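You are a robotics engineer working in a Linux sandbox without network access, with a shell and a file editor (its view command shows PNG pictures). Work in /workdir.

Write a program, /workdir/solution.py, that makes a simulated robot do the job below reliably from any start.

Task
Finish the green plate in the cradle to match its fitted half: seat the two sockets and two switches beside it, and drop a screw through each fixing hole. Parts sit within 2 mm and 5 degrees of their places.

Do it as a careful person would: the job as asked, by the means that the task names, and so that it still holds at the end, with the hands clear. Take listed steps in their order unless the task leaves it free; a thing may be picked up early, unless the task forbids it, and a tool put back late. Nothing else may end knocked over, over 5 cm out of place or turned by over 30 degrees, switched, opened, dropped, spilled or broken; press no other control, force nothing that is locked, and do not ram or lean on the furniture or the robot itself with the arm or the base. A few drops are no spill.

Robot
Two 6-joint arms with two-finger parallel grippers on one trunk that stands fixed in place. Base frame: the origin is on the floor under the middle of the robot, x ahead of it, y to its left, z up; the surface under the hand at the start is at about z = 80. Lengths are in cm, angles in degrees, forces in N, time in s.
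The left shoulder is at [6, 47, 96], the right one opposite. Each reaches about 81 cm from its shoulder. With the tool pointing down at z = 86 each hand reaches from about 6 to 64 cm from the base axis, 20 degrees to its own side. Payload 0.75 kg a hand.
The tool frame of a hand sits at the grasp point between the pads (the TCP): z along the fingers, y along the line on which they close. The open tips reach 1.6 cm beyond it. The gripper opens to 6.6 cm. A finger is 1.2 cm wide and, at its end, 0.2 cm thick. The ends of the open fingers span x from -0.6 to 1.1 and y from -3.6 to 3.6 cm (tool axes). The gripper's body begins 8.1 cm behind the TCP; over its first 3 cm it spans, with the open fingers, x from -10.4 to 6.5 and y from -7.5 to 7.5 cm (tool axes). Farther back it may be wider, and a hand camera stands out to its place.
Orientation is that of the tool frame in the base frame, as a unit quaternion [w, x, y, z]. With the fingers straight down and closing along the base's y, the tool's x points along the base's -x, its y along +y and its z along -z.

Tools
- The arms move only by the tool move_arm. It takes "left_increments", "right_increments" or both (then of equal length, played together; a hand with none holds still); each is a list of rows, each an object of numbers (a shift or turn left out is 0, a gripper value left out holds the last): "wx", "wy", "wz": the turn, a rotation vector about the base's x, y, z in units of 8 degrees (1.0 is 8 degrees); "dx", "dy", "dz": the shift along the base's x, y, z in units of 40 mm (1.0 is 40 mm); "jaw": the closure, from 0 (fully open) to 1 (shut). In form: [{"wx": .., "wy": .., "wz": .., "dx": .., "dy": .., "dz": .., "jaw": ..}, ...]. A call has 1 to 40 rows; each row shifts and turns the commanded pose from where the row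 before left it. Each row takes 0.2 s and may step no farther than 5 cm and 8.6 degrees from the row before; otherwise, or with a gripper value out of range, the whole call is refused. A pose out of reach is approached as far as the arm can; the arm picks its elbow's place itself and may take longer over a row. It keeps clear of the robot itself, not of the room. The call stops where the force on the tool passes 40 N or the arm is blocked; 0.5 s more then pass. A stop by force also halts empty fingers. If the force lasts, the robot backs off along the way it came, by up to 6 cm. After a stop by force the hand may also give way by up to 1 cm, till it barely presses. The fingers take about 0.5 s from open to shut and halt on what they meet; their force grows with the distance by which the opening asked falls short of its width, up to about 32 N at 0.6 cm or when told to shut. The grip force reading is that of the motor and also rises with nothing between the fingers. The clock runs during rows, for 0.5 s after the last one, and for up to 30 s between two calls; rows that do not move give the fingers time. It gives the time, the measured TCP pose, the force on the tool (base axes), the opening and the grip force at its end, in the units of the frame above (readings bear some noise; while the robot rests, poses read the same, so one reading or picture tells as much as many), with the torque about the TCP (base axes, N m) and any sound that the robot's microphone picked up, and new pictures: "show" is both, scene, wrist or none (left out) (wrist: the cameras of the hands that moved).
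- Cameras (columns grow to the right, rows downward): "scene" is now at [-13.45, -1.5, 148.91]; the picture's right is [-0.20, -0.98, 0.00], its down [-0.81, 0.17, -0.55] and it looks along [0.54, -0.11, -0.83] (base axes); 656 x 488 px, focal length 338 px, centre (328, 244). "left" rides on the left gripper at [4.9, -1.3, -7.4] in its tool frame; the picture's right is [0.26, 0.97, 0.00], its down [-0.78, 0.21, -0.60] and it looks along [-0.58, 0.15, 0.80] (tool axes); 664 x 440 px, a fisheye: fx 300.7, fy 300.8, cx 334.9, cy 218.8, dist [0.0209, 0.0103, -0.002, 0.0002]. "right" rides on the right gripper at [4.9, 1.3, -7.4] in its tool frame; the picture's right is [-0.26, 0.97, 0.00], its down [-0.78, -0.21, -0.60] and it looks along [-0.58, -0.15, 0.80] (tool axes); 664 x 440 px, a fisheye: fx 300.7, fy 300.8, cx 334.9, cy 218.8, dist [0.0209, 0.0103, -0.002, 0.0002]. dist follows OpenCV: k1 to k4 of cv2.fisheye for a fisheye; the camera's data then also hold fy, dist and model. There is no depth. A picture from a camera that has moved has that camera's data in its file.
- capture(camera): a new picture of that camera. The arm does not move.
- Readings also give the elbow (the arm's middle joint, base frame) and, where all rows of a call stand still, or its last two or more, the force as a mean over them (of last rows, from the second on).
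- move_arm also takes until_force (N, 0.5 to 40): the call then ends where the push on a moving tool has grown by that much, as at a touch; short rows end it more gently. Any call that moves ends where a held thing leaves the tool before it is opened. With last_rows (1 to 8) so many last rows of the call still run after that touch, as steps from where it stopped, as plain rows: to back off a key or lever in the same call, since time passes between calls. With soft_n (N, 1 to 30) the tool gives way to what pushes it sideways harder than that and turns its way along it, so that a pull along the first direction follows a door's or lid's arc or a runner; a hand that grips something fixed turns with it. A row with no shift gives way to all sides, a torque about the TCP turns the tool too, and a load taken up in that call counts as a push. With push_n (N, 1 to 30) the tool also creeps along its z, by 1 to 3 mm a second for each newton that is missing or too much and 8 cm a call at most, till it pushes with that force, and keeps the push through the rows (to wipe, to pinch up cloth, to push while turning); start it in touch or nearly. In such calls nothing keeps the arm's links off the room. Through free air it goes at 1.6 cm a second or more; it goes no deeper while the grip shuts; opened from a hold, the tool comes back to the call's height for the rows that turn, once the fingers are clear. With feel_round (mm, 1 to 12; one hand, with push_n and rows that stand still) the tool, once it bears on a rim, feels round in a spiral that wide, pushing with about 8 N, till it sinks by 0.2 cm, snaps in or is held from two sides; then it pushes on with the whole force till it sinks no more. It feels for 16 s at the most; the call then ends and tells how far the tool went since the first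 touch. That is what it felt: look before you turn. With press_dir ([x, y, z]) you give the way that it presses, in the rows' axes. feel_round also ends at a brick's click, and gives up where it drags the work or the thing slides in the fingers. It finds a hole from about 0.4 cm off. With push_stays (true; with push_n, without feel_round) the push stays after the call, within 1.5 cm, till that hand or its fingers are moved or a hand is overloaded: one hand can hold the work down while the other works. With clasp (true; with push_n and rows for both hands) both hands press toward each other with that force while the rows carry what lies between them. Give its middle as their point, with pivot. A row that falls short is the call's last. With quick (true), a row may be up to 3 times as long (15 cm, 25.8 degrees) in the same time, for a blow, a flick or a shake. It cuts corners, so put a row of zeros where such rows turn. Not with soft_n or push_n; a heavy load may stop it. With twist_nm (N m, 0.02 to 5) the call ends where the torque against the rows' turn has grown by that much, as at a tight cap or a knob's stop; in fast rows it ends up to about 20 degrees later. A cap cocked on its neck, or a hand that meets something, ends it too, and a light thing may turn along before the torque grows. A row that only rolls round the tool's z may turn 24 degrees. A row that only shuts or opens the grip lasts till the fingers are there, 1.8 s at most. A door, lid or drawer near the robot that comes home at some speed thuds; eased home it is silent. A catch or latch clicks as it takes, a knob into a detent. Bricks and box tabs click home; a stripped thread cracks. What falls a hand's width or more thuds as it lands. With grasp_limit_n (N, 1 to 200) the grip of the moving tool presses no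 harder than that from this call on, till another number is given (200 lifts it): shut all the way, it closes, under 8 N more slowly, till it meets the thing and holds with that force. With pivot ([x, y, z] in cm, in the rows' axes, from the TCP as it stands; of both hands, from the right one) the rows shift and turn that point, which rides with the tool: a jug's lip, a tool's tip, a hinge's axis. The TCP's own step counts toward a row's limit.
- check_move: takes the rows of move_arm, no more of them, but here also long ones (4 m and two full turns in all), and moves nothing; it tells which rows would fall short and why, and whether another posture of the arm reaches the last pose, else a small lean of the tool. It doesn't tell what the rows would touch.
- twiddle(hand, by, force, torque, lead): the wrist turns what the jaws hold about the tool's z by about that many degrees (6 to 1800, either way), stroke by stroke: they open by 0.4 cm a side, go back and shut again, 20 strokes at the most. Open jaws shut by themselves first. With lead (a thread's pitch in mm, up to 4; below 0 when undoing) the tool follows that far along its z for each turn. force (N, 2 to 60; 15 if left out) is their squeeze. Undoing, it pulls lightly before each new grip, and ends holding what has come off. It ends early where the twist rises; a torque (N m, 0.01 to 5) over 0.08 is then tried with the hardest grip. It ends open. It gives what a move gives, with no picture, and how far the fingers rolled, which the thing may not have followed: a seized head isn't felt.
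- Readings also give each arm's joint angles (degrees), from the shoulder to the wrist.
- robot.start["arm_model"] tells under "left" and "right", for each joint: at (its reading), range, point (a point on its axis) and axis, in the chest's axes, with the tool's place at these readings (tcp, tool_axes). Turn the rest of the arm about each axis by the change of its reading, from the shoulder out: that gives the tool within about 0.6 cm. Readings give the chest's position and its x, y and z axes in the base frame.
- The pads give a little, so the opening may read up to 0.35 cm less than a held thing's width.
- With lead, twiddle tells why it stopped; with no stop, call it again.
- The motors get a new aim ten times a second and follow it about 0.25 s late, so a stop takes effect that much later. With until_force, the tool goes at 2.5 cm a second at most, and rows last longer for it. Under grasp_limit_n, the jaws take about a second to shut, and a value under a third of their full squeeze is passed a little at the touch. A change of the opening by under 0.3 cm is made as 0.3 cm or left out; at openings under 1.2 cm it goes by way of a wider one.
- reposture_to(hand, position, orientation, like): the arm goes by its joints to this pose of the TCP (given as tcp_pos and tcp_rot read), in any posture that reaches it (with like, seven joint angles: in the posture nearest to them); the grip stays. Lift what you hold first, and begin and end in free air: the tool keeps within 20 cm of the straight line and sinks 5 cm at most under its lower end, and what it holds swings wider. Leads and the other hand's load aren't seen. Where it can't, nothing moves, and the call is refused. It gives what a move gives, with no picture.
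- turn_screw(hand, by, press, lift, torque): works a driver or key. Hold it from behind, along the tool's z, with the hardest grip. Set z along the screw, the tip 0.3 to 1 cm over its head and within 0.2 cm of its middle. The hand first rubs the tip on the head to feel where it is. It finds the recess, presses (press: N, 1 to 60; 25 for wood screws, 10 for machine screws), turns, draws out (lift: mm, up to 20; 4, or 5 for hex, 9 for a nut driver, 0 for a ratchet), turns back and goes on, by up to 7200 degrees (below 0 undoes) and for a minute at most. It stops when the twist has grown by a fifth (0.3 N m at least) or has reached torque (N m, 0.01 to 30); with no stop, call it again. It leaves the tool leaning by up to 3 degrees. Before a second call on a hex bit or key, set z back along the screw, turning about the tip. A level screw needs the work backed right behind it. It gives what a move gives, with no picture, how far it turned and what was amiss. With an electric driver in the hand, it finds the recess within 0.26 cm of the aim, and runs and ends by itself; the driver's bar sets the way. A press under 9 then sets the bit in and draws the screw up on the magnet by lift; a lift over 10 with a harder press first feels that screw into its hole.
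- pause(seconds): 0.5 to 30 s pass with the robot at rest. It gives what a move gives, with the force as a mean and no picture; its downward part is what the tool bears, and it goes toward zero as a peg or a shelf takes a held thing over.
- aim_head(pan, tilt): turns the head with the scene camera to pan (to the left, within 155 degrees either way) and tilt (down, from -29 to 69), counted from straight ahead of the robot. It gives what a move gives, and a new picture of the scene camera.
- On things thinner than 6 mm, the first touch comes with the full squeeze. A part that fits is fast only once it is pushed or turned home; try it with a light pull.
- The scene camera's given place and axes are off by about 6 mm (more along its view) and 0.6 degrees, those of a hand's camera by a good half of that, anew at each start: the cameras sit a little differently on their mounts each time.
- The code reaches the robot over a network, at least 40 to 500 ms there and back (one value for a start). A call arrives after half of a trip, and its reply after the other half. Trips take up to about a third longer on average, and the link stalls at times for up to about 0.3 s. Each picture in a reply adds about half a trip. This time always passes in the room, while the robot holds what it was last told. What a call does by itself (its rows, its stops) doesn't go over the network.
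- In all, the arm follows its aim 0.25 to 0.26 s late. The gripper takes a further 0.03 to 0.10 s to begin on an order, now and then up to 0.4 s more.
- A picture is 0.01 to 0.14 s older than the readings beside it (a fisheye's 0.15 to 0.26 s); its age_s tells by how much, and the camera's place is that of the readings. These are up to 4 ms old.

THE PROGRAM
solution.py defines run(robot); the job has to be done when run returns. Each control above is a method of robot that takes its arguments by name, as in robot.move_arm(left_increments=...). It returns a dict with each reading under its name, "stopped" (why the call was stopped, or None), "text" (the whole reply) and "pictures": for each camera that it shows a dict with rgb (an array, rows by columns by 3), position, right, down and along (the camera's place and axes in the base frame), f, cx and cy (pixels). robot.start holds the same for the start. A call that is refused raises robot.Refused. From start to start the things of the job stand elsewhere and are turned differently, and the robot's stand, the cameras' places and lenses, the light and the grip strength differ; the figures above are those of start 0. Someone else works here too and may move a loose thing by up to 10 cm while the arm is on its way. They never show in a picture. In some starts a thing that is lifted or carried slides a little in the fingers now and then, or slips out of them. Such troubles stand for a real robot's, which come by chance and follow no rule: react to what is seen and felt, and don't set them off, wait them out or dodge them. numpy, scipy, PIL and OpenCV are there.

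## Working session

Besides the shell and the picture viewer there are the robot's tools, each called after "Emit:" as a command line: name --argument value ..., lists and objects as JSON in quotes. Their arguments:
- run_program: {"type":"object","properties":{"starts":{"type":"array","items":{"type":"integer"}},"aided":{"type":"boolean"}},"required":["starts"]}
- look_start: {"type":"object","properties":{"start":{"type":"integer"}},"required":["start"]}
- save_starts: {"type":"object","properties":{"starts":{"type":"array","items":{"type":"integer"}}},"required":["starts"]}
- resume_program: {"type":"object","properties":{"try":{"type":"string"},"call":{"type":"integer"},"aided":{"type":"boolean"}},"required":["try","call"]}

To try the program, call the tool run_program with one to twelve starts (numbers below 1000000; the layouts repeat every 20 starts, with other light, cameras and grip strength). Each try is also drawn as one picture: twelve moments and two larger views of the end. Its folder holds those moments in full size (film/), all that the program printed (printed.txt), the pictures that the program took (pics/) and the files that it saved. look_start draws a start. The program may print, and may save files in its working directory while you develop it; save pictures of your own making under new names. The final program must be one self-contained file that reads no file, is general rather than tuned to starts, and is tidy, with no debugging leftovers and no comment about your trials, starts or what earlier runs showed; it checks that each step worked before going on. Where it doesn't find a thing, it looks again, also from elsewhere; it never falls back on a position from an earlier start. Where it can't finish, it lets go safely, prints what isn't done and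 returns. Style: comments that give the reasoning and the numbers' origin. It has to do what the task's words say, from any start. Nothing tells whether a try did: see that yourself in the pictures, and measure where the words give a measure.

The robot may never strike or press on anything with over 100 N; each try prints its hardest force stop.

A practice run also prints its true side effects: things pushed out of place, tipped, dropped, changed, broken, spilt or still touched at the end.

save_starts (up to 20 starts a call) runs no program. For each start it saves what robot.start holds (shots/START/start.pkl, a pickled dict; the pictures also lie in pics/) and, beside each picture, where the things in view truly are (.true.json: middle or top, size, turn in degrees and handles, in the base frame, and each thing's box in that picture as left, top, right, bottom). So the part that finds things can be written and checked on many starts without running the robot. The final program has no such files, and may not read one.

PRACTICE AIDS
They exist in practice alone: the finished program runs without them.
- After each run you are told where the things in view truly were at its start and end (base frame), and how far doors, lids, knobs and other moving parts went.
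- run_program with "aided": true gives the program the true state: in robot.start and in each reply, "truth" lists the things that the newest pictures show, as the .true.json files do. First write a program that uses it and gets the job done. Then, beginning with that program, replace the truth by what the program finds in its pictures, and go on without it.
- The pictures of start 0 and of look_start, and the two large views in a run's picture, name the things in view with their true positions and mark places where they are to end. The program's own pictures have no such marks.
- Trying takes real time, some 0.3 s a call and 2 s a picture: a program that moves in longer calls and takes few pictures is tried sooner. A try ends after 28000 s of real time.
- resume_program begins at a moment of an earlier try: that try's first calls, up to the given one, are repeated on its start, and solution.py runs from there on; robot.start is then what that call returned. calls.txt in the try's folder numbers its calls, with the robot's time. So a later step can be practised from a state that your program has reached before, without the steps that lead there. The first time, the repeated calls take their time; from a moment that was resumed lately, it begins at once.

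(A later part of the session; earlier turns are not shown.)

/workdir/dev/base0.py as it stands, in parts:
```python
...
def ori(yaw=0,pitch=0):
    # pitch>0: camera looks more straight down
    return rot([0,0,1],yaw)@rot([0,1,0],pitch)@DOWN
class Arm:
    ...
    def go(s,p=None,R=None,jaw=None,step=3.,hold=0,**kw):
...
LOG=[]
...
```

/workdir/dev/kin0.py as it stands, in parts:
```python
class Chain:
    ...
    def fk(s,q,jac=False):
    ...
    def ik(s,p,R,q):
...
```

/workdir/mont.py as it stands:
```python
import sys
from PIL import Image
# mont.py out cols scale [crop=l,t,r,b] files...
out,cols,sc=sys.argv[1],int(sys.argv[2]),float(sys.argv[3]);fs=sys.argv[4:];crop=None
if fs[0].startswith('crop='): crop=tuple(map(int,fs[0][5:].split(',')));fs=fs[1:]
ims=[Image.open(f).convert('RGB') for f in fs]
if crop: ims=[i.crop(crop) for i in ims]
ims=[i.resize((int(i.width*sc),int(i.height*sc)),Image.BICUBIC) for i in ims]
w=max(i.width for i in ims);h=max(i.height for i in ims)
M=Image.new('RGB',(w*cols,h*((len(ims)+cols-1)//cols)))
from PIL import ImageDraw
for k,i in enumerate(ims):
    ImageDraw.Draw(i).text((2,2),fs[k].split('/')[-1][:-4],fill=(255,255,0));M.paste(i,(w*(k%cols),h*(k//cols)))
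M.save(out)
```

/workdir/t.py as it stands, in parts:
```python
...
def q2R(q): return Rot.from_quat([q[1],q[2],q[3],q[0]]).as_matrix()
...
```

```bash
cd /workdir; cat $(ls -d runs/* | tail -1)/printed.txt | sed 's/right //; s/ None//; s/op 6.6[0-9]* //'
```

```text
left t 2.2 cmd [ 30.  40. 105.] err [-0.07  0.04  0.17] rot [-0.915  0.229  0.238] F [5.5, -2.9, 3.5] [16.1, -20.1, 0.0, 112.2, 0.2, 88.9, 16.0]
t 4.4 cmd [ 38. -19.  92.] err [-0.19  0.08 -0.32] rot [-0.229  0.802 -0.229] F [8.0, 8.7, -1.3] [41.3, 17.8, 0.0, 93.9, 0.4, 69.1, 41.3]
wait
t 6.2 cmd [ 38. -19.  92.] err [-0.19  0.08 -0.32] rot [-0.229  0.802 -0.229] F [8.0, 8.3, 0.4] [41.3, 17.8, 0.0, 93.9, 0.4, 69.1, 41.3]
t 8.1 cmd [ 38. -19.  92.] err [-0.19  0.08 -0.32] rot [-0.229  0.802 -0.229] F [8.0, 7.4, -2.2] [41.3, 17.8, 0.0, 93.9, 0.4, 69.1, 41.3]
t 9.9 cmd [ 38. -19.  92.] err [-0.19  0.08 -0.32] rot [-0.229  0.802 -0.229] F [8.5, 7.4, -0.5] [41.3, 17.8, 0.0, 93.9, 0.4, 69.1, 41.3]
axis 0
t 10.7 cmd [ 38.15 -19.    92.  ] err [-0.34  0.07 -0.32] rot [-0.344  0.802  0.   ] F [5.4, 6.4, -1.1] [41.3, 17.8, 0.0, 93.9, 0.4, 69.1, 41.1]
t 11.5 cmd [ 38.3 -19.   92. ] err [-0.4  -0.03 -0.33] rot [-0.344  0.802  0.   ] F [1.8, 1.2, -1.8] [41.1, 17.8, 0.0, 93.9, 0.4, 69.1, 40.9]
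t 12.3 cmd [ 38.45 -19.    92.  ] err [-0.52 -0.11 -0.33] rot [-0.344  0.917  0.   ] F [-1.9, -0.2, -3.2] [40.9, 17.8, 0.0, 93.9, 0.4, 69.2, 40.8]
t 13.2 cmd [ 38.6 -19.   92. ] err [-0.5  -0.05 -0.1 ] rot [-0.115  0.688  0.   ] F [-4.2, -3.3, -1.8] [40.9, 17.8, 0.0, 93.5, 0.4, 69.4, 40.7]
t 14.0 cmd [ 38.75 -19.    92.  ] err [-0.49 -0.11  0.  ] rot [-0.115  0.573 -0.115] F [-6.1, -4.0, -1.9] [40.7, 17.8, 0.0, 93.3, 0.4, 69.5, 40.6]
t 14.8 cmd [ 38.9 -19.   92. ] err [-0.47 -0.1   0.16] rot [ 0.115  0.458 -0.115] F [-6.7, -3.8, -1.0] [40.5, 17.8, 0.0, 92.9, 0.4, 69.6, 40.4]
t 15.6 cmd [ 39.05 -19.    92.  ] err [-0.53 -0.09  0.26] rot [ 0.229  0.344 -0.115] F [-7.8, -6.3, -0.7] [40.5, 17.8, 0.0, 92.7, 0.4, 69.7, 40.4]
t 16.4 cmd [ 39.2 -19.   92. ] err [-0.48 -0.08  0.3 ] rot [ 0.229  0.344 -0.115] F [-7.7, -5.3, 0.0] [40.3, 18.0, 0.0, 92.3, 0.4, 69.9, 40.2]
t 17.3 cmd [ 39.05 -19.    92.  ] err [-0.32 -0.07  0.3 ] rot [ 0.229  0.344 -0.115] F [-2.7, -0.9, 0.5] [40.3, 18.0, 0.0, 92.3, 0.4, 69.9, 40.2]
t 18.1 cmd [ 38.9 -19.   92. ] err [-0.14 -0.07  0.27] rot [ 0.229  0.229 -0.115] F [4.0, 3.6, 0.7] [40.3, 18.0, 0.0, 92.4, 0.4, 69.6, 40.2]
t 18.9 cmd [ 38.75 -19.    92.  ] err [-0.08 -0.13  0.09] rot [ 0.115  0.344 -0.115] F [6.3, 4.9, 0.3] [40.3, 18.0, 0.0, 92.7, 0.3, 69.5, 40.2]
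t 19.8 cmd [ 38.6 -19.   92. ] err [-0.02 -0.25 -0.07] rot [ 0.     0.458 -0.115] F [8.4, 5.9, 0.0] [40.3, 18.0, 0.0, 93.0, 0.3, 69.3, 40.3]
t 20.6 cmd [ 38.45 -19.    92.  ] err [-0.03 -0.33 -0.21] rot [-0.229  0.573 -0.229] F [9.0, 6.5, -0.5] [40.3, 17.9, 0.0, 93.5, 0.3, 69.2, 40.4]
t 21.4 cmd [ 38.3 -19.   92. ] err [ 0.07 -0.32 -0.23] rot [-0.229  0.573 -0.229] F [8.9, 6.7, -0.5] [40.4, 17.9, 0.0, 93.6, 0.3, 69.2, 40.5]
t 22.2 cmd [ 38.15 -19.    92.  ] err [ 0.   -0.35 -0.25] rot [-0.229  0.573 -0.229] F [9.0, 6.5, -0.9] [40.6, 17.6, 0.0, 94.1, 0.3, 68.9, 40.6]
t 23.1 cmd [ 38. -19.  92.] err [ 0.   -0.37 -0.25] rot [-0.115  0.573 -0.229] F [9.4, 7.0, -0.9] [40.7, 17.3, 0.0, 94.5, 0.3, 68.8, 40.7]
t 23.9 cmd [ 37.85 -19.    92.  ] err [ 0.09 -0.29 -0.24] rot [-0.229  0.573 -0.115] F [8.3, 4.5, -0.8] [40.8, 17.3, 0.0, 94.5, 0.3, 68.8, 40.8]
t 24.7 cmd [ 37.7 -19.   92. ] err [ 0.03 -0.32 -0.23] rot [-0.229  0.573 -0.115] F [10.0, 6.1, -0.6] [41.0, 17.0, 0.0, 94.9, 0.3, 68.7, 40.9]
t 25.5 cmd [ 37.55 -19.    92.  ] err [-0.01 -0.31 -0.2 ] rot [-0.229  0.573 -0.115] F [9.0, 7.1, -1.3] [41.2, 16.8, 0.0, 95.3, 0.3, 68.6, 41.1]
t 26.3 cmd [ 37.4 -19.   92. ] err [ 0.06 -0.34 -0.18] rot [-0.229  0.573 -0.115] F [8.7, 5.7, -1.3] [41.2, 16.6, 0.0, 95.4, 0.3, 68.6, 41.2]
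t 27.1 cmd [ 37.55 -19.    92.  ] err [-0.08 -0.33 -0.19] rot [-0.115  0.573 -0.115] F [4.9, 3.3, -0.7] [41.2, 16.6, 0.0, 95.4, 0.3, 68.5, 41.2]
t 28.0 cmd [ 37.7 -19.   92. ] err [-0.24 -0.33 -0.19] rot [-0.115  0.573 -0.115] F [0.2, -0.1, -2.2] [41.2, 16.6, 0.0, 95.4, 0.3, 68.5, 41.2]
t 28.8 cmd [ 37.85 -19.    92.  ] err [-0.39 -0.34 -0.19] rot [-0.229  0.573 -0.115] F [-2.7, -2.2, -3.5] [41.2, 16.6, 0.0, 95.4, 0.3, 68.5, 41.2]
t 29.6 cmd [ 38. -19.  92.] err [-0.4  -0.21  0.1 ] rot [ 0.     0.458 -0.115] F [-4.8, -3.7, -1.6] [41.2, 16.6, 0.0, 94.9, 0.3, 68.9, 41.2]
axis 1
t 30.4 cmd [ 38.   -18.85  92.  ] err [-0.39 -0.34  0.12] rot [ 0.     0.458 -0.115] F [-5.1, -4.3, -1.4] [41.2, 16.6, 0.0, 94.8, 0.3, 68.9, 41.2]
t 31.3 cmd [ 38.  -18.7  92. ] err [-0.32 -0.43  0.22] rot [ 0.115  0.229 -0.115] F [-6.1, -6.0, -1.6] [41.2, 16.6, 0.0, 94.6, 0.3, 68.9, 41.2]
t 32.1 cmd [ 38.   -18.55  92.  ] err [-0.25 -0.53  0.31] rot [ 0.229  0.115 -0.115] F [-6.3, -6.5, -1.4] [41.2, 16.6, 0.0, 94.4, 0.3, 68.9, 41.2]
t 32.9 cmd [ 38.  -18.4  92. ] err [-0.27 -0.63  0.3 ] rot [ 0.229  0.115 -0.115] F [-5.6, -7.3, -0.4] [41.3, 16.6, 0.0, 94.4, 0.3, 68.9, 41.2]
t 33.8 cmd [ 38.   -18.25  92.  ] err [-0.26 -0.5   0.27] rot [ 0.344  0.115 -0.115] F [-6.4, -7.1, -1.3] [41.5, 17.0, 0.0, 94.0, 0.3, 69.0, 41.5]
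t 34.6 cmd [ 38.  -18.1  92. ] err [-0.24 -0.51  0.31] rot [ 0.229  0.115 -0.115] F [-6.1, -7.0, -1.2] [41.7, 17.1, 0.0, 93.6, 0.3, 69.2, 41.7]
t 35.4 cmd [ 38.   -17.95  92.  ] err [-0.24 -0.5   0.35] rot [ 0.229  0.115 -0.229] F [-5.8, -6.2, -0.3] [41.8, 17.3, 0.0, 93.3, 0.3, 69.4, 41.8]
t 36.2 cmd [ 38.  -17.8  92. ] err [-0.23 -0.52  0.29] rot [ 0.229  0.115 -0.229] F [-6.4, -7.1, -1.4] [41.9, 17.5, 0.0, 93.1, 0.3, 69.4, 42.0]
t 37.0 cmd [ 38.   -17.95  92.  ] err [-0.23 -0.37  0.32] rot [ 0.229  0.115 -0.229] F [-6.7, -7.1, -1.2] [41.9, 17.5, 0.0, 93.0, 0.3, 69.5, 42.0]
t 37.8 cmd [ 38.  -18.1  92. ] err [-0.23 -0.22  0.32] rot [ 0.229  0.115 -0.229] F [-1.0, -1.7, -0.3] [41.9, 17.5, 0.0, 93.0, 0.3, 69.5, 42.0]
t 38.6 cmd [ 38.   -18.25  92.  ] err [-0.17 -0.04  0.31] rot [ 0.344  0.    -0.229] F [2.7, 2.7, 2.2] [41.9, 17.5, 0.0, 93.0, 0.3, 69.3, 42.0]
t 39.5 cmd [ 38.  -18.4  92. ] err [-0.21  0.1   0.23] rot [ 0.344  0.    -0.229] F [2.2, 3.8, 1.1] [41.9, 17.5, 0.0, 93.2, 0.3, 69.2, 42.0]
t 40.3 cmd [ 38.   -18.55  92.  ] err [-0.27  0.16  0.13] rot [ 0.229  0.229 -0.115] F [4.5, 4.4, 1.4] [41.9, 17.5, 0.0, 93.4, 0.3, 69.1, 41.9]
t 41.1 cmd [ 38.  -18.7  92. ] err [-0.29  0.13 -0.03] rot [ 0.     0.344 -0.115] F [5.5, 6.0, 0.1] [41.7, 17.5, 0.0, 93.7, 0.3, 69.0, 41.7]
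t 41.9 cmd [ 38.   -18.85  92.  ] err [-0.31  0.15 -0.13] rot [-0.115  0.458 -0.115] F [8.3, 8.0, 0.2] [41.6, 17.5, 0.0, 93.9, 0.3, 69.0, 41.6]
t 42.7 cmd [ 38. -19.  92.] err [-0.32  0.15 -0.25] rot [-0.229  0.573 -0.115] F [7.3, 8.6, -1.4] [41.5, 17.5, 0.0, 94.2, 0.3, 68.9, 41.5]
t 43.5 cmd [ 38.   -19.15  92.  ] err [-0.33  0.22 -0.24] rot [-0.229  0.573 -0.115] F [7.5, 8.1, -1.2] [41.4, 17.4, 0.0, 94.3, 0.3, 68.8, 41.4]
t 44.4 cmd [ 38.  -19.3  92. ] err [-0.28  0.24 -0.23] rot [-0.229  0.573 -0.115] F [7.6, 8.8, -0.8] [41.2, 17.3, 0.0, 94.5, 0.3, 68.8, 41.1]
t 45.2 cmd [ 38.   -19.45  92.  ] err [-0.33  0.21 -0.2 ] rot [-0.229  0.573 -0.115] F [7.5, 8.3, -1.1] [41.1, 17.0, 0.0, 94.9, 0.3, 68.7, 41.0]
t 46.0 cmd [ 38.  -19.6  92. ] err [-0.32  0.21 -0.16] rot [-0.229  0.573 -0.115] F [7.3, 8.5, -1.3] [41.0, 16.8, 0.0, 95.1, 0.3, 68.6, 40.9]
t 46.8 cmd [ 38.   -19.45  92.  ] err [-0.32  0.06 -0.16] rot [-0.229  0.573 -0.115] F [4.7, 5.3, -1.5] [41.0, 16.8, 0.0, 95.1, 0.3, 68.6, 40.9]
t 47.6 cmd [ 38.  -19.3  92. ] err [-0.32 -0.09 -0.17] rot [-0.229  0.573 -0.115] F [0.3, 0.1, -2.1] [41.0, 16.8, 0.0, 95.1, 0.3, 68.6, 40.9]
t 48.4 cmd [ 38.   -19.15  92.  ] err [-0.32 -0.23 -0.16] rot [-0.229  0.573 -0.115] F [-0.2, 0.1, -2.7] [41.0, 16.8, 0.0, 95.1, 0.3, 68.6, 40.9]
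t 49.2 cmd [ 38. -19.  92.] err [-0.33 -0.38 -0.16] rot [-0.229  0.573 -0.115] F [-2.5, -2.6, -3.3] [41.0, 16.8, 0.0, 95.1, 0.3, 68.6, 40.9]
axis 2
t 50.0 cmd [ 38.   -19.    92.15] err [-0.33 -0.39 -0.27] rot [-0.229  0.573 -0.115] F [-1.9, -2.7, -3.7] [41.0, 16.8, 0.0, 95.0, 0.3, 68.8, 40.9]
t 50.9 cmd [ 38.  -19.   92.3] err [-0.28 -0.34 -0.25] rot [-0.229  0.573 -0.115] F [-2.1, -2.9, -3.6] [41.0, 16.8, 0.0, 94.7, 0.3, 69.1, 40.9]
t 51.7 cmd [ 38.   -19.    92.45] err [-0.28 -0.35 -0.3 ] rot [-0.344  0.688 -0.115] F [-1.7, -2.4, -2.6] [41.0, 16.8, 0.0, 94.5, 0.3, 69.5, 40.9]
t 52.5 cmd [ 38.  -19.   92.6] err [-0.29 -0.36 -0.4 ] rot [-0.344  0.688 -0.115] F [0.5, 0.6, -3.7] [41.0, 16.8, 0.0, 94.3, 0.3, 69.6, 40.9]
t 53.3 cmd [ 38.   -19.    92.75] err [-0.37 -0.41 -0.55] rot [-0.458  1.031 -0.115] F [-0.1, -0.7, -5.4] [41.0, 16.8, 0.0, 94.3, 0.3, 70.0, 40.9]
t 54.1 cmd [ 38.  -19.   92.9] err [-0.32 -0.39 -0.6 ] rot [-0.458  1.031 -0.115] F [0.2, 0.3, -5.3] [41.0, 16.8, 0.0, 94.1, 0.3, 70.2, 40.9]
t 54.9 cmd [ 38.   -19.    93.05] err [-0.34 -0.41 -0.72] rot [-0.573  1.146 -0.115] F [1.1, 1.1, -5.2] [41.0, 16.8, 0.0, 94.1, 0.3, 70.3, 40.9]
t 55.8 cmd [ 38.  -19.   93.2] err [-0.37 -0.42 -0.76] rot [-0.573  1.031 -0.115] F [1.1, 0.3, -4.9] [41.0, 16.7, 0.0, 94.0, 0.3, 70.5, 40.9]
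t 56.6 cmd [ 38.   -19.    93.05] err [-0.37 -0.42 -0.61] rot [-0.573  1.031 -0.115] F [2.3, 1.1, -3.8] [41.0, 16.7, 0.0, 94.0, 0.3, 70.5, 40.9]
t 57.4 cmd [ 38.  -19.   92.9] err [-0.34 -0.39 -0.46] rot [-0.458  0.917 -0.115] F [2.8, 1.2, -3.3] [41.0, 16.7, 0.0, 94.0, 0.3, 70.4, 40.9]
t 58.2 cmd [ 38.   -19.    92.75] err [-0.31 -0.35 -0.3 ] rot [-0.344  0.917 -0.115] F [2.0, 1.9, -3.7] [41.0, 16.7, 0.0, 94.0, 0.3, 70.2, 40.9]
t 59.0 cmd [ 38.  -19.   92.6] err [-0.23 -0.28 -0.16] rot [-0.229  0.688 -0.115] F [4.1, 3.0, -1.7] [41.0, 16.7, 0.0, 94.0, 0.3, 69.9, 40.9]
t 59.8 cmd [ 38.   -19.    92.45] err [-0.2  -0.25 -0.01] rot [-0.115  0.573 -0.115] F [2.6, 1.8, -1.5] [41.0, 16.7, 0.0, 94.0, 0.3, 69.8, 40.9]
t 60.6 cmd [ 38.  -19.   92.3] err [-0.11 -0.19  0.1 ] rot [ 0.115  0.229 -0.115] F [5.6, 3.8, -0.4] [41.0, 16.7, 0.0, 94.1, 0.3, 69.3, 40.9]
t 61.6 cmd [ 38.   -19.    92.15] err [-0.08 -0.16  0.21] rot [ 0.229  0.115 -0.115] F [5.6, 3.8, 0.4] [41.0, 16.7, 0.0, 94.2, 0.3, 69.1, 40.9]
t 62.5 cmd [ 38. -19.  92.] err [-0.09 -0.14  0.26] rot [ 0.344  0.115 -0.115] F [4.8, 3.4, 1.5] [41.0, 16.7, 0.0, 94.4, 0.3, 68.8, 40.9]
t 63.3 cmd [ 38.   -19.    91.85] err [-0.05 -0.12  0.37] rot [ 0.344 -0.115 -0.115] F [2.6, 2.1, 2.2] [41.0, 16.7, 0.0, 94.5, 0.3, 68.5, 40.9]
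t 64.1 cmd [ 38.  -19.   91.7] err [-0.07 -0.14  0.45] rot [ 0.344 -0.115 -0.115] F [3.1, 2.1, 2.4] [41.0, 16.7, 0.0, 94.7, 0.3, 68.3, 40.9]
t 64.9 cmd [ 38.   -19.    91.55] err [-0.03 -0.1   0.57] rot [ 0.573 -0.344 -0.115] F [1.4, 1.4, 3.8] [41.0, 16.7, 0.0, 94.7, 0.3, 68.0, 40.9]
t 65.7 cmd [ 38.  -19.   91.4] err [-0.02 -0.1   0.65] rot [ 0.573 -0.344 -0.115] F [1.0, 0.1, 3.4] [41.0, 16.7, 0.0, 94.9, 0.3, 67.8, 40.9]
t 66.6 cmd [ 38.   -19.    91.55] err [-0.04 -0.12  0.5 ] rot [ 0.573 -0.344 -0.115] F [1.0, -1.6, 2.9] [41.0, 16.7, 0.0, 94.9, 0.3, 67.9, 40.9]
t 67.4 cmd [ 38.  -19.   91.7] err [-0.1  -0.16  0.33] rot [ 0.344 -0.115 -0.115] F [-2.2, -2.4, 1.2] [41.0, 16.7, 0.0, 94.9, 0.3, 68.1, 40.9]
t 68.2 cmd [ 38.   -19.    91.85] err [-0.16 -0.22  0.19] rot [ 0.229  0.115 -0.115] F [-1.5, -0.2, -0.2] [41.0, 16.7, 0.0, 94.9, 0.3, 68.4, 40.9]
t 69.0 cmd [ 38. -19.  92.] err [-0.26 -0.31  0.05] rot [ 0.115  0.344 -0.115] F [-2.2, -2.4, -1.1] [41.0, 16.7, 0.0, 94.9, 0.3, 68.7, 40.9]
dither
t 69.9 cmd [ 38. -19.  92.] err [-0.26 -0.31  0.05] rot [ 0.     0.344 -0.115] F [-1.9, -2.1, -1.6] [41.0, 16.7, 0.0, 94.9, 0.3, 68.7, 40.9]
t 73.9 cmd [ 38. -19.  92.] err [-0.32 -0.21 -0.05] rot [ 0.115  0.458 -0.229] F [1.2, 1.7, -1.8] [41.0, 16.8, 0.0, 94.9, 0.5, 68.6, 41.0]
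t 74.7 cmd [ 38.2 -19.   92. ] err [-0.5  -0.19 -0.05] rot [ 0.229  0.458 -0.229] F [-0.5, 0.7, -1.4] [41.0, 16.8, 0.0, 94.9, 0.5, 68.6, 41.0]
t 78.8 cmd [ 38.2 -19.   92. ] err [-0.26 -0.27  0.04] rot [ 0.     0.458 -0.229] F [-0.6, -0.9, -1.2] [40.8, 17.0, 0.0, 94.4, 0.4, 68.9, 40.8]
t 79.6 cmd [ 38.2 -18.8  92. ] err [-0.26 -0.47  0.04] rot [ 0.     0.458 -0.229] F [-3.5, -4.1, -1.9] [40.8, 17.0, 0.0, 94.4, 0.4, 68.9, 40.8]
t 83.6 cmd [ 38.2 -18.8  92. ] err [-0.27 -0.28 -0.19] rot [-0.115  0.573  0.   ] F [-2.2, -1.4, -2.5] [41.0, 17.5, 0.0, 94.1, 0.4, 69.0, 40.8]
t 84.4 cmd [ 38.2 -18.8  91.8] err [-0.21 -0.24  0.04] rot [0.115 0.458 0.   ] F [2.3, 0.8, 0.0] [41.0, 17.5, 0.0, 94.1, 0.4, 68.8, 40.8]
t 88.5 cmd [ 38.2 -18.8  91.8] err [-0.26 -0.28 -0.07] rot [ 0.115  0.458 -0.115] F [-1.6, -0.7, -2.2] [41.0, 17.5, 0.0, 94.3, 0.5, 68.6, 40.8]
t 90.5 cmd [ 30. -35.  90.] err [-0.19  0.17  0.62] rot [0.573 0.229 0.   ] F [6.1, 4.0, -1.3] [26.6, -8.7, 0.0, 130.8, 0.8, 57.9, 26.1]
t 94.6 cmd [ 30. -35.  90.] err [-0.44 -0.06  0.54] rot [ 0.458  0.229 -0.115] F [-3.0, -0.4, -0.5] [26.4, -9.2, 0.0, 131.6, 0.7, 57.7, 26.0]
t 95.4 cmd [ 30.  -35.   89.8] err [-0.35 -0.02  0.74] rot [ 0.688  0.    -0.115] F [-2.5, -0.4, 1.0] [26.4, -9.2, 0.0, 131.6, 0.7, 57.4, 26.0]
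t 99.4 cmd [ 30.  -35.   89.8] err [-0.28 -0.24  0.59] rot [0.688 0.    0.115] F [2.2, -0.8, -0.1] [25.9, -9.1, 0.0, 131.8, 0.7, 57.0, 25.4]
```

```bash
cd /workdir; cat dev/base0.py dev/kin0.py - > solution.py <<'E'
def run(robot):
    R=Arm(robot,'right');L=Arm(robot,'left')
    L.go([30,40,105])
    R.go([38,-19,92],ori(0,0),hold=2)
    C=Chain(robot.start,'right');q,ok=C.ik(R.p,R.R,C.q0)
    out=[]
    def step(q,q2):
        p,M=C.fk(q);p2,M2=C.fk(q2)
        r=robot.move_arm(right_increments=[dict(zip(['dx','dy','dz','wx','wy','wz'],map(float,np.r_[(p2-p)/4,np.degrees(Rot.from_matrix(M2@M.T).as_rotvec())/8])))])
        r.pop('pictures',None);r.pop('truth',None)
        return r
    for j in range(6):
        for d in [1.5]+[0.04]*16+[-0.1]*14+[-0.74]:
            q2=q.copy();q2[j]+=np.radians(d);r=step(q,q2);q=q2;out.append((j,q.copy(),r))
    pickle.dump(out,open('steps.pkl','wb'))
E
```

```text
(no output)
```

Emit:
run_program --starts '[0,1]' --aided true

```text
start 0: the program ran to its end; ended at 162 s after 194 calls; force stops 0; side effects: none; picture: runs/005_start0/film.png
truly, at the start (base frame, cm): six amp socket middle [53.3, -0.4, 81.0], turned 172.0 degrees; fixing screw middle [23.8, -28.4, 80.9], turned 98.0 degrees; fixing screw middle [22.2, -32.7, 80.9], turned -166.0 degrees; piano switch middle [37.0, 12.4, 81.2], turned -2.0 degrees; fixing screw middle [27.6, -41.4, 80.9], turned -108.0 degrees; fixing screw middle [30.4, -47.7, 80.9], turned -25.0 degrees; piano switch middle [51.3, 19.0, 81.2], turned -112.0 degrees; fixing screw middle [36.3, -32.3, 81.7], turned -90.0 degrees; fixing screw middle [36.2, -28.8, 80.9], turned -12.0 degrees; six amp socket middle [27.0, 9.4, 81.0], turned -108.0 degrees; fixing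 screw middle [36.3, -37.9, 81.7], turned -90.0 degrees; half-fitted plate middle [37.8, -10.0, 82.4], turned -90.0 degrees; cover plate middle [56.8, -28.4, 80.1], turned 164.0 degrees
truly, at the end (base frame, cm): six amp socket middle [53.3, -0.4, 81.0], turned 172.0 degrees; fixing screw middle [23.8, -28.4, 80.9], turned 98.0 degrees; fixing screw middle [22.2, -32.7, 80.9], turned -166.0 degrees; piano switch middle [37.0, 12.4, 81.2], turned -2.0 degrees; fixing screw middle [27.6, -41.4, 80.9], turned -108.0 degrees; fixing screw middle [30.4, -47.7, 80.9], turned -25.0 degrees; piano switch middle [51.3, 19.0, 81.2], turned -112.0 degrees; fixing screw middle [36.3, -32.3, 81.7], turned -90.0 degrees; fixing screw middle [36.2, -28.8, 80.9], turned -12.0 degrees; six amp socket middle [27.0, 9.4, 81.0], turned -108.0 degrees; fixing screw middle [36.3, -37.9, 81.7], turned -90.0 degrees; fixing screw middle [36.3, -40.7, 81.7], turned -90.0 degrees; half-fitted plate middle [37.8, -10.0, 82.4], turned -90.0 degrees; cover plate middle [56.8, -28.4, 80.1], turned 164.0 degrees; cover plate middle [73.5, -33.2, 84.7], turned -127.0 degrees; narrow varnished back box middle [73.5, -33.2, 82.3], turned -127.0 degrees
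left t 2.2 cmd [ 30.  40. 105.] err [-0.07  0.04  0.17] rot [-0.915  0.229  0.238] F [5.5, -2.9, 3.5] op 6.61 [16.1, -20.1, 0.0, 112.2, 0.2, 88.9, 16.0] None
right t 4.4 cmd [ 38. -19.  92.] err [-0.19  0.08 -0.32] rot [-0.229  0.802 -0.229] F [8.0, 8.7, -1.3] op 6.61 [41.3, 17.8, 0.0, 93.9, 0.4, 69.1, 41.3] None

start 1: the program ran to its end; ended at 165 s after 194 calls; force stops 0; side effects: none; picture: runs/005_start1/film.png
truly, at the start (base frame, cm): six amp socket middle [55.8, 3.3, 81.0], turned -116.0 degrees; fixing screw middle [31.6, -38.4, 80.8], turned 172.0 degrees; fixing screw middle [29.1, -42.0, 80.9], turned 72.0 degrees; piano switch middle [24.7, 18.3, 81.2], turned -94.0 degrees; fixing screw middle [23.7, -46.0, 80.9], turned 114.0 degrees; fixing screw middle [29.2, -36.5, 80.9], turned -85.0 degrees; piano switch middle [39.8, 10.5, 81.2], turned 72.0 degrees; fixing screw middle [36.3, -37.3, 81.7], turned -90.0 degrees; fixing screw middle [36.3, -40.1, 81.7], turned -90.0 degrees; six amp socket middle [27.3, 8.7, 81.0], turned 172.0 degrees; fixing screw middle [36.3, -42.9, 81.7], turned -90.0 degrees; fixing screw middle [39.8, -44.6, 80.2], turned 105.0 degrees; half-fitted plate middle [37.8, -15.0, 82.4], turned -90.0 degrees
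truly, at the end (base frame, cm): six amp socket middle [55.8, 3.3, 81.0], turned -116.0 degrees; fixing screw middle [31.6, -38.4, 80.8], turned 172.0 degrees; fixing screw middle [29.1, -42.0, 80.9], turned 72.0 degrees; piano switch middle [24.7, 18.3, 81.2], turned -94.0 degrees; fixing screw middle [23.7, -46.0, 80.9], turned 114.0 degrees; fixing screw middle [29.2, -36.5, 80.9], turned -85.0 degrees; piano switch middle [39.8, 10.5, 81.2], turned 72.0 degrees; fixing screw middle [36.3, -37.3, 81.7], turned -90.0 degrees; fixing screw middle [36.3, -40.1, 81.7], turned -90.0 degrees; six amp socket middle [27.3, 8.7, 81.0], turned 172.0 degrees; fixing screw middle [36.3, -42.9, 81.7], turned -90.0 degrees; fixing screw middle [39.8, -44.6, 80.2], turned 105.0 degrees; half-fitted plate middle [37.8, -15.0, 82.4], turned -90.0 degrees; cover plate middle [56.8, -33.4, 80.1], turned 164.0 degrees; cover plate middle [73.5, -38.2, 84.7], turned -127.0 degrees; upturned back box middle [75.1, -2.6, 82.3], turned -143.0 degrees
left t 2.6 cmd [ 30.  40. 105.] err [-0.08 -0.2   0.43] rot [-0.915  0.344  0.124] F [7.2, -3.3, 3.8] op 6.6 [16.8, -19.9, 0.0, 111.5, -0.1, 89.5, 16.7] None
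right t 5.2 cmd [ 38. -19.  92.] err [-0.2   0.05  0.24] rot [0.    0.458 0.115] F [6.2, 5.7, 0.9] op 6.6 [41.3, 17.0, 0.0, 93.9, 0.3, 69.4, 41.0] None
```

```bash
cd /workdir; python3 -c "import matplotlib" ; cat dev/base0.py dev/kin0.py - > t.py <<'E'
import glob
np.set_printoptions(precision=2,linewidth=250)
for s,d in enumerate(sorted(glob.glob('runs/*'))[-2:]):
    st=pickle.load(open(f'shots/{s}/start.pkl','rb'));C=Chain(st,'right')
    o=pickle.load(open(d+'/steps.pkl','rb'))
    for j in range(6):
        S=[x for x in o if x[0]==j]
        P=np.array([x[2]['right_tcp_pos'] for x in S]);J=C.fk(S[0][1],True)[2][:3,j]
        if j<5: a=np.degrees((P-P[0])@J/(J@J))
        else: a=np.array([x[2]['right_joint angles'][6] for x in S])
        print(j,round(np.linalg.norm(J)),' '.join('%d'%round(100*v) for v in np.diff(a)),'| lag',[round(np.degrees(S[i][1][j])-np.array(S[i][2]['right_joint angles'])[[0,1,3,4,5,6]][j],2).item() for i in (0,16,30,31)])
E
python3 t.py
```

```text
0 43 2 0 0 0 0 1 0 24 0 0 0 1 22 17 0 0 0 0 0 0 0 0 -13 -14 -11 -3 -15 -15 -4 0 -66 | lag [0.37, 0.51, -0.09, -0.23]
1 43 3 10 0 0 30 0 0 5 5 4 0 7 0 20 5 0 0 0 0 0 0 -8 -3 0 1 -1 0 1 -2 -5 -46 | lag [1.27, 1.01, -0.29, -0.63]
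2 42 4 9 26 2 0 9 -2 0 0 0 -2 0 9 11 0 8 -1 4 0 5 -2 -13 -3 -24 -30 -16 1 3 -9 -6 -30 | lag [-0.12, -0.28, -0.68, -1.22]
3 19 0 3 0 0 1 -2 10 33 0 0 31 1 0 0 0 0 0 2 -9 -15 0 0 -26 0 -29 -2 -17 0 0 -23 -55 | lag [0.04, -0.02, -0.22, -0.46]
4 20 6 0 0 0 0 -4 0 2 0 0 0 58 2 0 0 0 0 0 -53 0 0 0 -42 -4 0 0 -12 -75 -2 2 -51 | lag [-0.01, -0.07, 0.13, -0.11]
5 0 10 0 0 0 0 0 0 0 10 10 0 0 0 0 0 0 0 0 0 0 0 0 0 -30 0 0 0 0 -30 0 -60 | lag [0.1, 0.44, -0.36, -0.5]
0 43 2 1 -1 9 -1 4 15 7 1 0 10 0 0 0 0 10 0 0 1 -1 0 -2 0 -8 -8 -7 -25 -12 -16 -3 -71 | lag [0.38, 0.62, 0.02, -0.12]
1 43 15 3 14 24 10 12 3 0 0 0 0 2 0 0 0 0 0 3 2 -13 -16 -5 -1 0 0 0 0 0 -2 0 -71 | lag [1.43, 1.37, -0.13, -0.07]
2 42 6 7 -1 23 1 11 0 7 1 0 7 0 0 28 0 0 0 1 0 5 -30 -2 -12 0 -23 0 -7 -6 -33 -6 -57 | lag [-0.15, -0.51, -0.61, -0.95]
3 19 4 1 0 0 0 0 0 0 0 52 3 -2 2 0 0 -2 0 -1 1 0 -38 2 -1 0 0 -42 0 0 0 2 -83 | lag [-0.26, -0.22, -0.92, -0.76]
4 20 0 0 0 0 11 0 0 28 14 2 0 0 0 0 0 0 0 0 0 19 8 -42 0 0 0 -41 -4 -44 0 -2 -40 | lag [0.35, 0.49, 0.09, -0.45]
5 0 0 30 0 0 0 0 0 20 0 0 0 0 0 40 0 0 0 0 -10 0 0 0 0 0 -50 -10 0 0 0 0 -100 | lag [0.72, 0.46, -0.24, 0.02]Traceback (most recent call last):
  File "<string>", line 1, in <module>
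    import matplotlib
ModuleNotFoundError: No module named 'matplotlib'
```

```bash
cd /workdir; cat dev/base0.py dev/kin0.py - > t.py <<'E'
import glob
np.set_printoptions(precision=2,linewidth=250)
for s,d in enumerate(sorted(glob.glob('runs/*'))[-2:-1]):
    st=pickle.load(open(f'shots/{s}/start.pkl','rb'));C=Chain(st,'right')
    o=pickle.load(open(d+'/steps.pkl','rb'))
    for j,q,r in o:
        if j!=4: continue
        qm=np.array(r['right_joint angles'])[[0,1,3,4,5,6]]
        J=C.fk(np.radians(qm),True)[2]
        tau=J.T@np.r_[np.array(r['right_force'])/100,r['right_wrist_torque']]
        print('%.2f'%np.degrees(q[4]),qm,r['right_tcp_pos'],tau)
    print(np.degrees(q))
E
python3 t.py
```

```text
70.19 [41.2 17.4 94.6  0.4 70.2 41.2] [37.26, -19.37, 91.64] [ 0.    1.18  0.42 -0.02 -0.31 -0.03]
70.23 [41.2 17.4 94.6  0.4 70.2 41.2] [37.24, -19.38, 91.64] [-0.04  1.35  0.63 -0.07 -0.26 -0.03]
70.27 [41.2 17.4 94.6  0.4 70.2 41.2] [37.24, -19.38, 91.64] [-0.01  1.51  0.35 -0.01 -0.55 -0.02]
70.31 [41.2 17.4 94.6  0.4 70.2 41.2] [37.24, -19.38, 91.64] [-0.25  1.16  0.69 -0.09 -0.13 -0.01]
70.35 [41.2 17.4 94.6  0.4 70.2 41.2] [37.24, -19.38, 91.65] [-0.22  0.61 -2.   -0.07 -1.69 -0.  ]
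70.39 [41.2 17.4 94.6  0.4 70.2 41.2] [37.24, -19.38, 91.66] [-0.1   1.15 -0.35 -0.08 -0.84 -0.07]
70.43 [41.2 17.4 94.6  0.4 70.2 41.2] [37.25, -19.37, 91.66] [ 0.    0.35 -1.33 -0.03 -1.03 -0.06]
70.47 [41.2 17.4 94.6  0.4 70.2 41.2] [37.25, -19.37, 91.66] [-0.4   0.51 -1.07 -0.22 -0.95 -0.06]
70.51 [41.2 17.4 94.6  0.4 70.2 41.2] [37.25, -19.38, 91.66] [-0.4   1.3  -0.27 -0.22 -0.87 -0.06]
70.55 [41.2 17.4 94.6  0.4 70.2 41.2] [37.25, -19.38, 91.66] [ 0.06  1.08 -0.26  0.03 -0.78 -0.03]
70.59 [41.2 17.4 94.6  0.4 70.2 41.2] [37.25, -19.38, 91.66] [-0.23  1.15 -0.25 -0.13 -0.82 -0.06]
70.63 [41.2 17.4 94.6  0.4 70.2 41.2] [37.25, -19.38, 91.66] [ 0.35  1.05 -1.53  0.12 -1.57 -0.05]
70.67 [41.2 17.4 94.5  0.4 70.9 41.2] [37.12, -19.54, 91.68] [ 0.04  1.68  1.83  0.01  0.45 -0.05]
70.71 [41.2 17.4 94.5  0.3 70.9 41.2] [37.12, -19.55, 91.7] [-0.45  1.55  1.74 -0.2   0.48 -0.03]
70.75 [41.2 17.4 94.5  0.3 70.9 41.2] [37.12, -19.55, 91.7] [-0.02  0.98  0.58  0.02 -0.   -0.03]
70.79 [41.2 17.4 94.5  0.3 70.9 41.2] [37.12, -19.55, 91.7] [ 0.27  1.02  0.31  0.18 -0.21 -0.03]
70.83 [41.2 17.4 94.5  0.3 70.9 41.2] [37.12, -19.55, 91.7] [ 0.04  1.11  0.41  0.08 -0.21 -0.01]
70.73 [41.2 17.4 94.5  0.3 70.9 41.2] [37.12, -19.55, 91.7] [ 0.05  1.63  1.6   0.05  0.32 -0.04]
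70.63 [41.2 17.4 94.5  0.3 70.9 41.2] [37.12, -19.55, 91.7] [-0.21  1.53  1.91 -0.11  0.6  -0.08]
70.53 [41.2 17.4 94.5  0.4 70.4 41.2] [37.27, -19.44, 91.7] [-0.15  0.66 -1.04 -0.09 -0.95 -0.03]
70.43 [41.2 17.4 94.5  0.4 70.4 41.2] [37.27, -19.44, 91.7] [ 0.03  0.51 -1.02 -0.01 -0.89 -0.05]
70.33 [41.2 17.4 94.5  0.3 70.4 41.2] [37.27, -19.44, 91.7] [ 0.25  1.7   2.18  0.07  0.65 -0.03]
70.23 [41.2 17.4 94.5  0.3 70.4 41.2] [37.27, -19.44, 91.7] [-0.07  1.87  2.19 -0.03  0.59  0.03]
70.13 [41.2 17.4 94.5  0.4 70.  41.2] [37.38, -19.34, 91.73] [ 0.08  0.39 -1.49  0.01 -1.18 -0.03]
70.03 [41.2 17.4 94.5  0.4 70.  41.2] [37.39, -19.33, 91.73] [-0.02  0.62 -0.35 -0.04 -0.56  0.  ]
69.93 [41.2 17.4 94.5  0.4 70.  41.2] [37.39, -19.33, 91.73] [ 0.17  1.18  0.6   0.09 -0.11 -0.01]
69.83 [41.2 17.4 94.5  0.4 70.  41.2] [37.39, -19.33, 91.73] [-0.11  0.87 -0.04 -0.05 -0.44 -0.01]
69.73 [41.2 17.4 94.4  0.4 70.  41.2] [37.42, -19.3, 91.78] [0.17 0.97 1.47 0.04 0.52 0.02]
69.63 [41.2 17.4 94.4  0.4 69.3 41.2] [37.61, -19.12, 91.78] [ 0.19  0.25 -2.33  0.12 -1.7   0.05]
69.53 [41.2 17.4 94.4  0.4 69.3 41.2] [37.61, -19.11, 91.78] [-0.04 -0.07 -2.28 -0.06 -1.5  -0.01]
69.43 [41.2 17.4 94.4  0.4 69.3 41.2] [37.61, -19.12, 91.78] [ 0.04  0.65 -0.07  0.02 -0.38  0.06]
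68.69 [41.2 17.4 94.4  0.4 68.8 41.2] [37.76, -19.02, 91.77] [ 0.14  1.05 -0.57  0.06 -0.78  0.01]
[41.17 17.27 94.08  0.04 68.69 41.1 ]
```

```bash
cd /workdir; cat dev/base0.py dev/kin0.py - > t.py <<'E'
import glob
from scipy.optimize import least_squares
np.set_printoptions(precision=2,linewidth=250)
def joints(C,r,side='right'):
    qm=np.radians(np.array(r[side+'_joint angles'])[[0,1,3,4,5,6]]);p,R,J=C.fk(qm,True)
    e=np.r_[(r[side+'_tcp_pos']-p)/0.01,cv2.Rodrigues(q2R(r[side+'_tcp_rot'])@R.T)[0].ravel()/6e-4,np.zeros(6)]
    A=np.vstack([J[:3]/0.01,J[3:]/6e-4,np.eye(6)/5e-4])
    return qm+np.linalg.lstsq(A,e,rcond=None)[0],J
for s,d in enumerate(sorted(glob.glob('runs/*'))[-2:]):
    st=pickle.load(open(f'shots/{s}/start.pkl','rb'));C=Chain(st,'right')
    o=pickle.load(open(d+'/steps.pkl','rb'))
    Q=[];T=[]
    for j,q,r in o:
        qm,J=joints(C,r);Q.append(qm);T.append(J.T@np.r_[np.array(r['right_force'])/100,r['right_wrist_torque']])
    Q=np.array(Q);T=np.array(T)
    for dp,dq in [(6,6),(1,6),(2,6),(6,3),(1,3),(2,3),(6,2)]:
        QC=[]
        for j,q,r in o:
            p,R=C.fk(q);QC.append(C.ik(np.round(p,dp),Rot.from_quat(np.round(Rot.from_matrix(R).as_quat(),dq)).as_matrix(),q)[0])
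        E=np.degrees(np.array(QC)-Q)
        f=[np.polyfit(E[:,j],T[:,j],1) for j in range(6)]
        print(dp,dq,np.array([np.std(T[:,j]-np.polyval(f[j],E[:,j])) for j in range(6)]),np.array(f)[:,0])
    print(T[:32,4],T[160:,4],sep='\n')
E
python3 t.py
```

```text
6 6 [0.25 0.57 1.22 0.12 0.84 0.07] [-0.52 -0.69 -6.08 -0.4  -3.24 -0.15]
1 6 [0.25 0.57 1.27 0.12 0.85 0.07] [-0.53 -0.67 -5.34 -0.4  -3.12 -0.15]
2 6 [0.25 0.57 1.22 0.12 0.84 0.07] [-0.52 -0.69 -6.04 -0.4  -3.26 -0.15]
6 3 [0.25 0.57 1.23 0.12 0.84 0.07] [-0.51 -0.69 -5.96 -0.38 -3.15 -0.15]
1 3 [0.25 0.57 1.29 0.12 0.85 0.07] [-0.53 -0.67 -5.18 -0.38 -3.   -0.14]
2 3 [0.25 0.57 1.23 0.12 0.84 0.07] [-0.52 -0.69 -5.91 -0.38 -3.16 -0.15]
6 2 [0.26 0.58 1.51 0.13 0.94 0.07] [-0.4  -0.6  -1.93 -0.19 -0.94 -0.04]
[-2.35 -1.84 -2.17 -2.24 -2.2  -2.28 -1.74 -1.77 -1.8  -1.51 -1.66 -1.71 -2.12 -1.64 -2.26 -2.4  -2.25 -2.04 -1.43 -1.09 -1.17 -1.97 -1.4  -1.01 -0.97 -0.89 -0.78 -1.11 -0.94 -1.52 -1.52 -1.77]
[-0.63 -0.55 -0.54 -1.59 -1.26 -1.42 -1.14 -1.47 -1.44 -1.53 -1.88 -1.72 -0.95 -1.72 -1.58 -1.1  -1.14 -1.19 -1.14 -1.28 -1.27 -1.65 -1.63 -1.59 -1.83 -1.83 -1.77 -1.61 -1.7  -1.68 -1.69 -1.14]
6 6 [0.28 0.57 1.43 0.14 0.77 0.06] [-0.67 -0.92 -3.33 -0.32 -2.44 -0.11]
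1 6 [0.28 0.57 1.45 0.14 0.78 0.06] [-0.65 -0.91 -2.84 -0.32 -2.35 -0.11]
2 6 [0.28 0.57 1.43 0.14 0.77 0.06] [-0.66 -0.92 -3.32 -0.32 -2.45 -0.11]
6 3 [0.28 0.57 1.44 0.14 0.78 0.06] [-0.66 -0.93 -3.21 -0.31 -2.38 -0.11]
1 3 [0.28 0.57 1.46 0.14 0.79 0.06] [-0.65 -0.91 -2.72 -0.31 -2.28 -0.11]
2 3 [0.28 0.57 1.44 0.14 0.78 0.06] [-0.66 -0.93 -3.2  -0.31 -2.38 -0.11]
6 2 [0.28 0.6  1.47 0.15 0.89 0.07] [-0.47 -0.76 -1.92 -0.18 -1.01 -0.02]
[-1.43 -1.77 -1.73 -2.09 -1.89 -1.96 -2.1  -2.24 -1.35 -1.43 -1.36 -1.36 -1.24 -1.27 -1.   -1.3  -1.19 -1.26 -0.62 -0.27 -0.68 -0.64 -0.7  -0.84 -1.26 -1.29 -1.14 -0.5  -0.79 -1.02 -1.57 -0.72]
[ 0.12  0.05 -0.22 -0.31 -0.84 -0.72 -0.78 -0.92 -0.52 -0.63 -0.47 -1.15 -0.95 -0.49 -1.36 -1.35 -1.6  -2.13 -2.26 -1.07 -1.06 -0.94 -1.04 -1.07 -1.13 -2.15 -1.22 -1.44 -1.48 -1.47 -1.36 -0.58]
```

```bash
cd /workdir; cat > dev/arm0.py <<'E'
class JArm:
    def __init__(s,robot,side):
        s.r=robot;s.side=side;s.last=robot.start;s.jaw=0;s.C=Chain(robot.start,side);s.q=s.C.q0.copy()
    def play(s,qs,**kw):
        rows=[];p,M=s.C.fk(s.q)
        for q in qs:
            p2,M2=s.C.fk(q)
            rows.append(dict(zip(['dx','dy','dz','wx','wy','wz','jaw'],map(float,np.r_[(p2-p)/4,np.degrees(Rot.from_matrix(M2@M.T).as_rotvec())/8,s.jaw]))));p,M=p2,M2
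        for i in range(0,len(rows),40):
            s.last=s.r.move_arm(**{s.side+'_increments':rows[i:i+40]},**kw)
            if s.last['stopped']:
                print('STOP',s.last['stopped']);s.q=np.radians(np.array(s.last[s.side+'_joint angles'])[[0,1,3,4,5,6]]);return s.last
        s.q=qs[-1].copy();return s.last
    def go(s,p,R,jaw=None):
        if jaw is not None: s.jaw=jaw
        q,ok=s.C.ik(np.array(p,float),R,s.q)
        if not ok: print('unreachable',p);return False
        n=int(np.ceil(np.degrees(np.abs(q-s.q).sum())/5))+1
        s.play([s.q+(q-s.q)*(i+1)/n for i in range(n)]+[q]*(4 if jaw is not None else 1));return True
    def snap(s,tag):
        r=s.r.capture(camera=s.side);d=dict(s.last);d.update(r);d['tag']=tag;d['side']=s.side;LOG.append(d)
E
cat dev/base0.py dev/kin0.py dev/arm0.py - > solution.py <<'E'
def run(robot):
    R=JArm(robot,'right');L=JArm(robot,'left')
    L.go([30,40,105],ori(0,0))
    for p,y,t in [([36,-8,96],0,20),([36,-17,96],0,20),([32,-30,96],0,20),([32,-42,96],0,20),([45,-42,96],0,20),([45,-27,96],0,20),
                  ([38,-17,90],0,20),([38,-9,89],0,10),([38,-12,89],45,10),([38,-12,89],90,10),([38,-20,88],90,0),([38,-17,87],45,0),([38,-17,87],0,0),([38,-17,88],-45,0),([38,-15,88],-90,0),([38,-8,88],-90,15),
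                  ([36,-34,90],-90,0),([36.3,-35,86],-45,0),([36.3,-35,86],0,0),([35,-35,88],0,25),([27.6,-41.4,88],0,0),([27.6,-41.4,85.5],0,0),([30.4,-47.7,85.5],0,0),([30.4,-47.7,85.5],60,0),([30.4,-47.7,85.5],0,-20),([30.4,-47.7,90],0,0),([44,-45,88],0,0)]:
        if R.go(p,ori(y,t)): R.snap('r')
    for j in [.25,.5,.7,.8,.9,1]:
        R.go([44,-45,88],ori(0,0),jaw=j);R.snap('jaw')
    R.go([40,-40,100],ori(0,0),jaw=0)
    for p,y,t in [([32,18,96],0,20),([45,18,96],0,15),([30,8,94],0,20),([27,9.4,87],0,15),([27,9.4,86],-45,0),([25,9.4,85],0,-30),([30,11,89],0,0),([37,12.4,87],0,15),([37,12.4,86],0,0),([34,12.4,85],0,-35),([37,12.4,88],-45,0),([37,12.4,86],-90,0),([37,15,85],-90,-30),([30,15,95],-90,-30)]:
        if L.go(p,ori(y,t)): L.snap('l')
    L.go([25,10,100],ori(-90,-55))
    for y,j in [(0,0),(45,0),(90,0),(90,.9),(0,1)]:
        R.go([25,-2,99],ori(y,0),jaw=j);L.last=R.last;L.snap('other');R.snap('own')
    pickle.dump(LOG,open('log.pkl','wb'))
E
```

```text
(no output)
```

Emit:
run_program --starts '[0]' --aided true

```text
start 0: the program ran to its end; ended at 237 s after 114 calls; force stops 0; side effects: none; picture: runs/006_start0/film.png
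truly, at the start (base frame, cm): six amp socket middle [53.3, -0.4, 81.0], turned 172.0 degrees; fixing screw middle [23.8, -28.4, 80.9], turned 98.0 degrees; fixing screw middle [22.2, -32.7, 80.9], turned -166.0 degrees; piano switch middle [37.0, 12.4, 81.2], turned -2.0 degrees; fixing screw middle [27.6, -41.4, 80.9], turned -108.0 degrees; fixing screw middle [30.4, -47.7, 80.9], turned -25.0 degrees; piano switch middle [51.3, 19.0, 81.2], turned -112.0 degrees; fixing screw middle [36.3, -32.3, 81.7], turned -90.0 degrees; fixing screw middle [36.2, -28.8, 80.9], turned -12.0 degrees; six amp socket middle [27.0, 9.4, 81.0], turned -108.0 degrees; fixing screw middle [36.3, -37.9, 81.7], turned -90.0 degrees; half-fitted plate middle [37.8, -10.0, 82.4], turned -90.0 degrees; cover plate middle [56.8, -28.4, 80.1], turned 164.0 degrees
truly, at the end (base frame, cm): six amp socket middle [53.3, -0.4, 81.0], turned 172.0 degrees; fixing screw middle [23.8, -28.4, 80.9], turned 98.0 degrees; fixing screw middle [22.2, -32.7, 80.9], turned -166.0 degrees; piano switch middle [37.0, 12.6, 81.2], turned -3.0 degrees; fixing screw middle [27.6, -41.4, 80.9], turned -108.0 degrees; fixing screw middle [30.4, -47.7, 80.9], turned -25.0 degrees; piano switch middle [51.3, 19.0, 81.2], turned -112.0 degrees; six amp socket middle [27.1, 9.3, 81.0], turned -107.0 degrees; half-fitted plate middle [37.8, -10.0, 82.4], turned -90.0 degrees; cover plate middle [56.8, -28.4, 80.1], turned 164.0 degrees
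truly, parts that move: fan regulator knob turns from 0 (shut) to 240 (open) degrees: 0 at the start, 0 to 0 on the way, 0 at the end
```

```bash
cd /workdir; mkdir -p cal; python3 - <<'E'
import pickle
from PIL import Image
L=pickle.load(open('runs/006_start0/log.pkl','rb'))
for i,d in enumerate(L): Image.fromarray(d['pictures'][d['side']]['rgb']).save(f'cal/{i}.png')
print([(i,d['tag']) for i,d in enumerate(L)][26:])
E
python3 mont.py m.png 3 1 cal/{12,18,21,31,36,38,41,42,45}.png
```

```text
[(26, 'r'), (27, 'jaw'), (28, 'jaw'), (29, 'jaw'), (30, 'jaw'), (31, 'jaw'), (32, 'jaw'), (33, 'l'), (34, 'l'), (35, 'l'), (36, 'l'), (37, 'l'), (38, 'l'), (39, 'l'), (40, 'l'), (41, 'l'), (42, 'l'), (43, 'l'), (44, 'l'), (45, 'l'), (46, 'l'), (47, 'other'), (48, 'own'), (49, 'other'), (50, 'own'), (51, 'other'), (52, 'own'), (53, 'other'), (54, 'own'), (55, 'other'), (56, 'own')]
```

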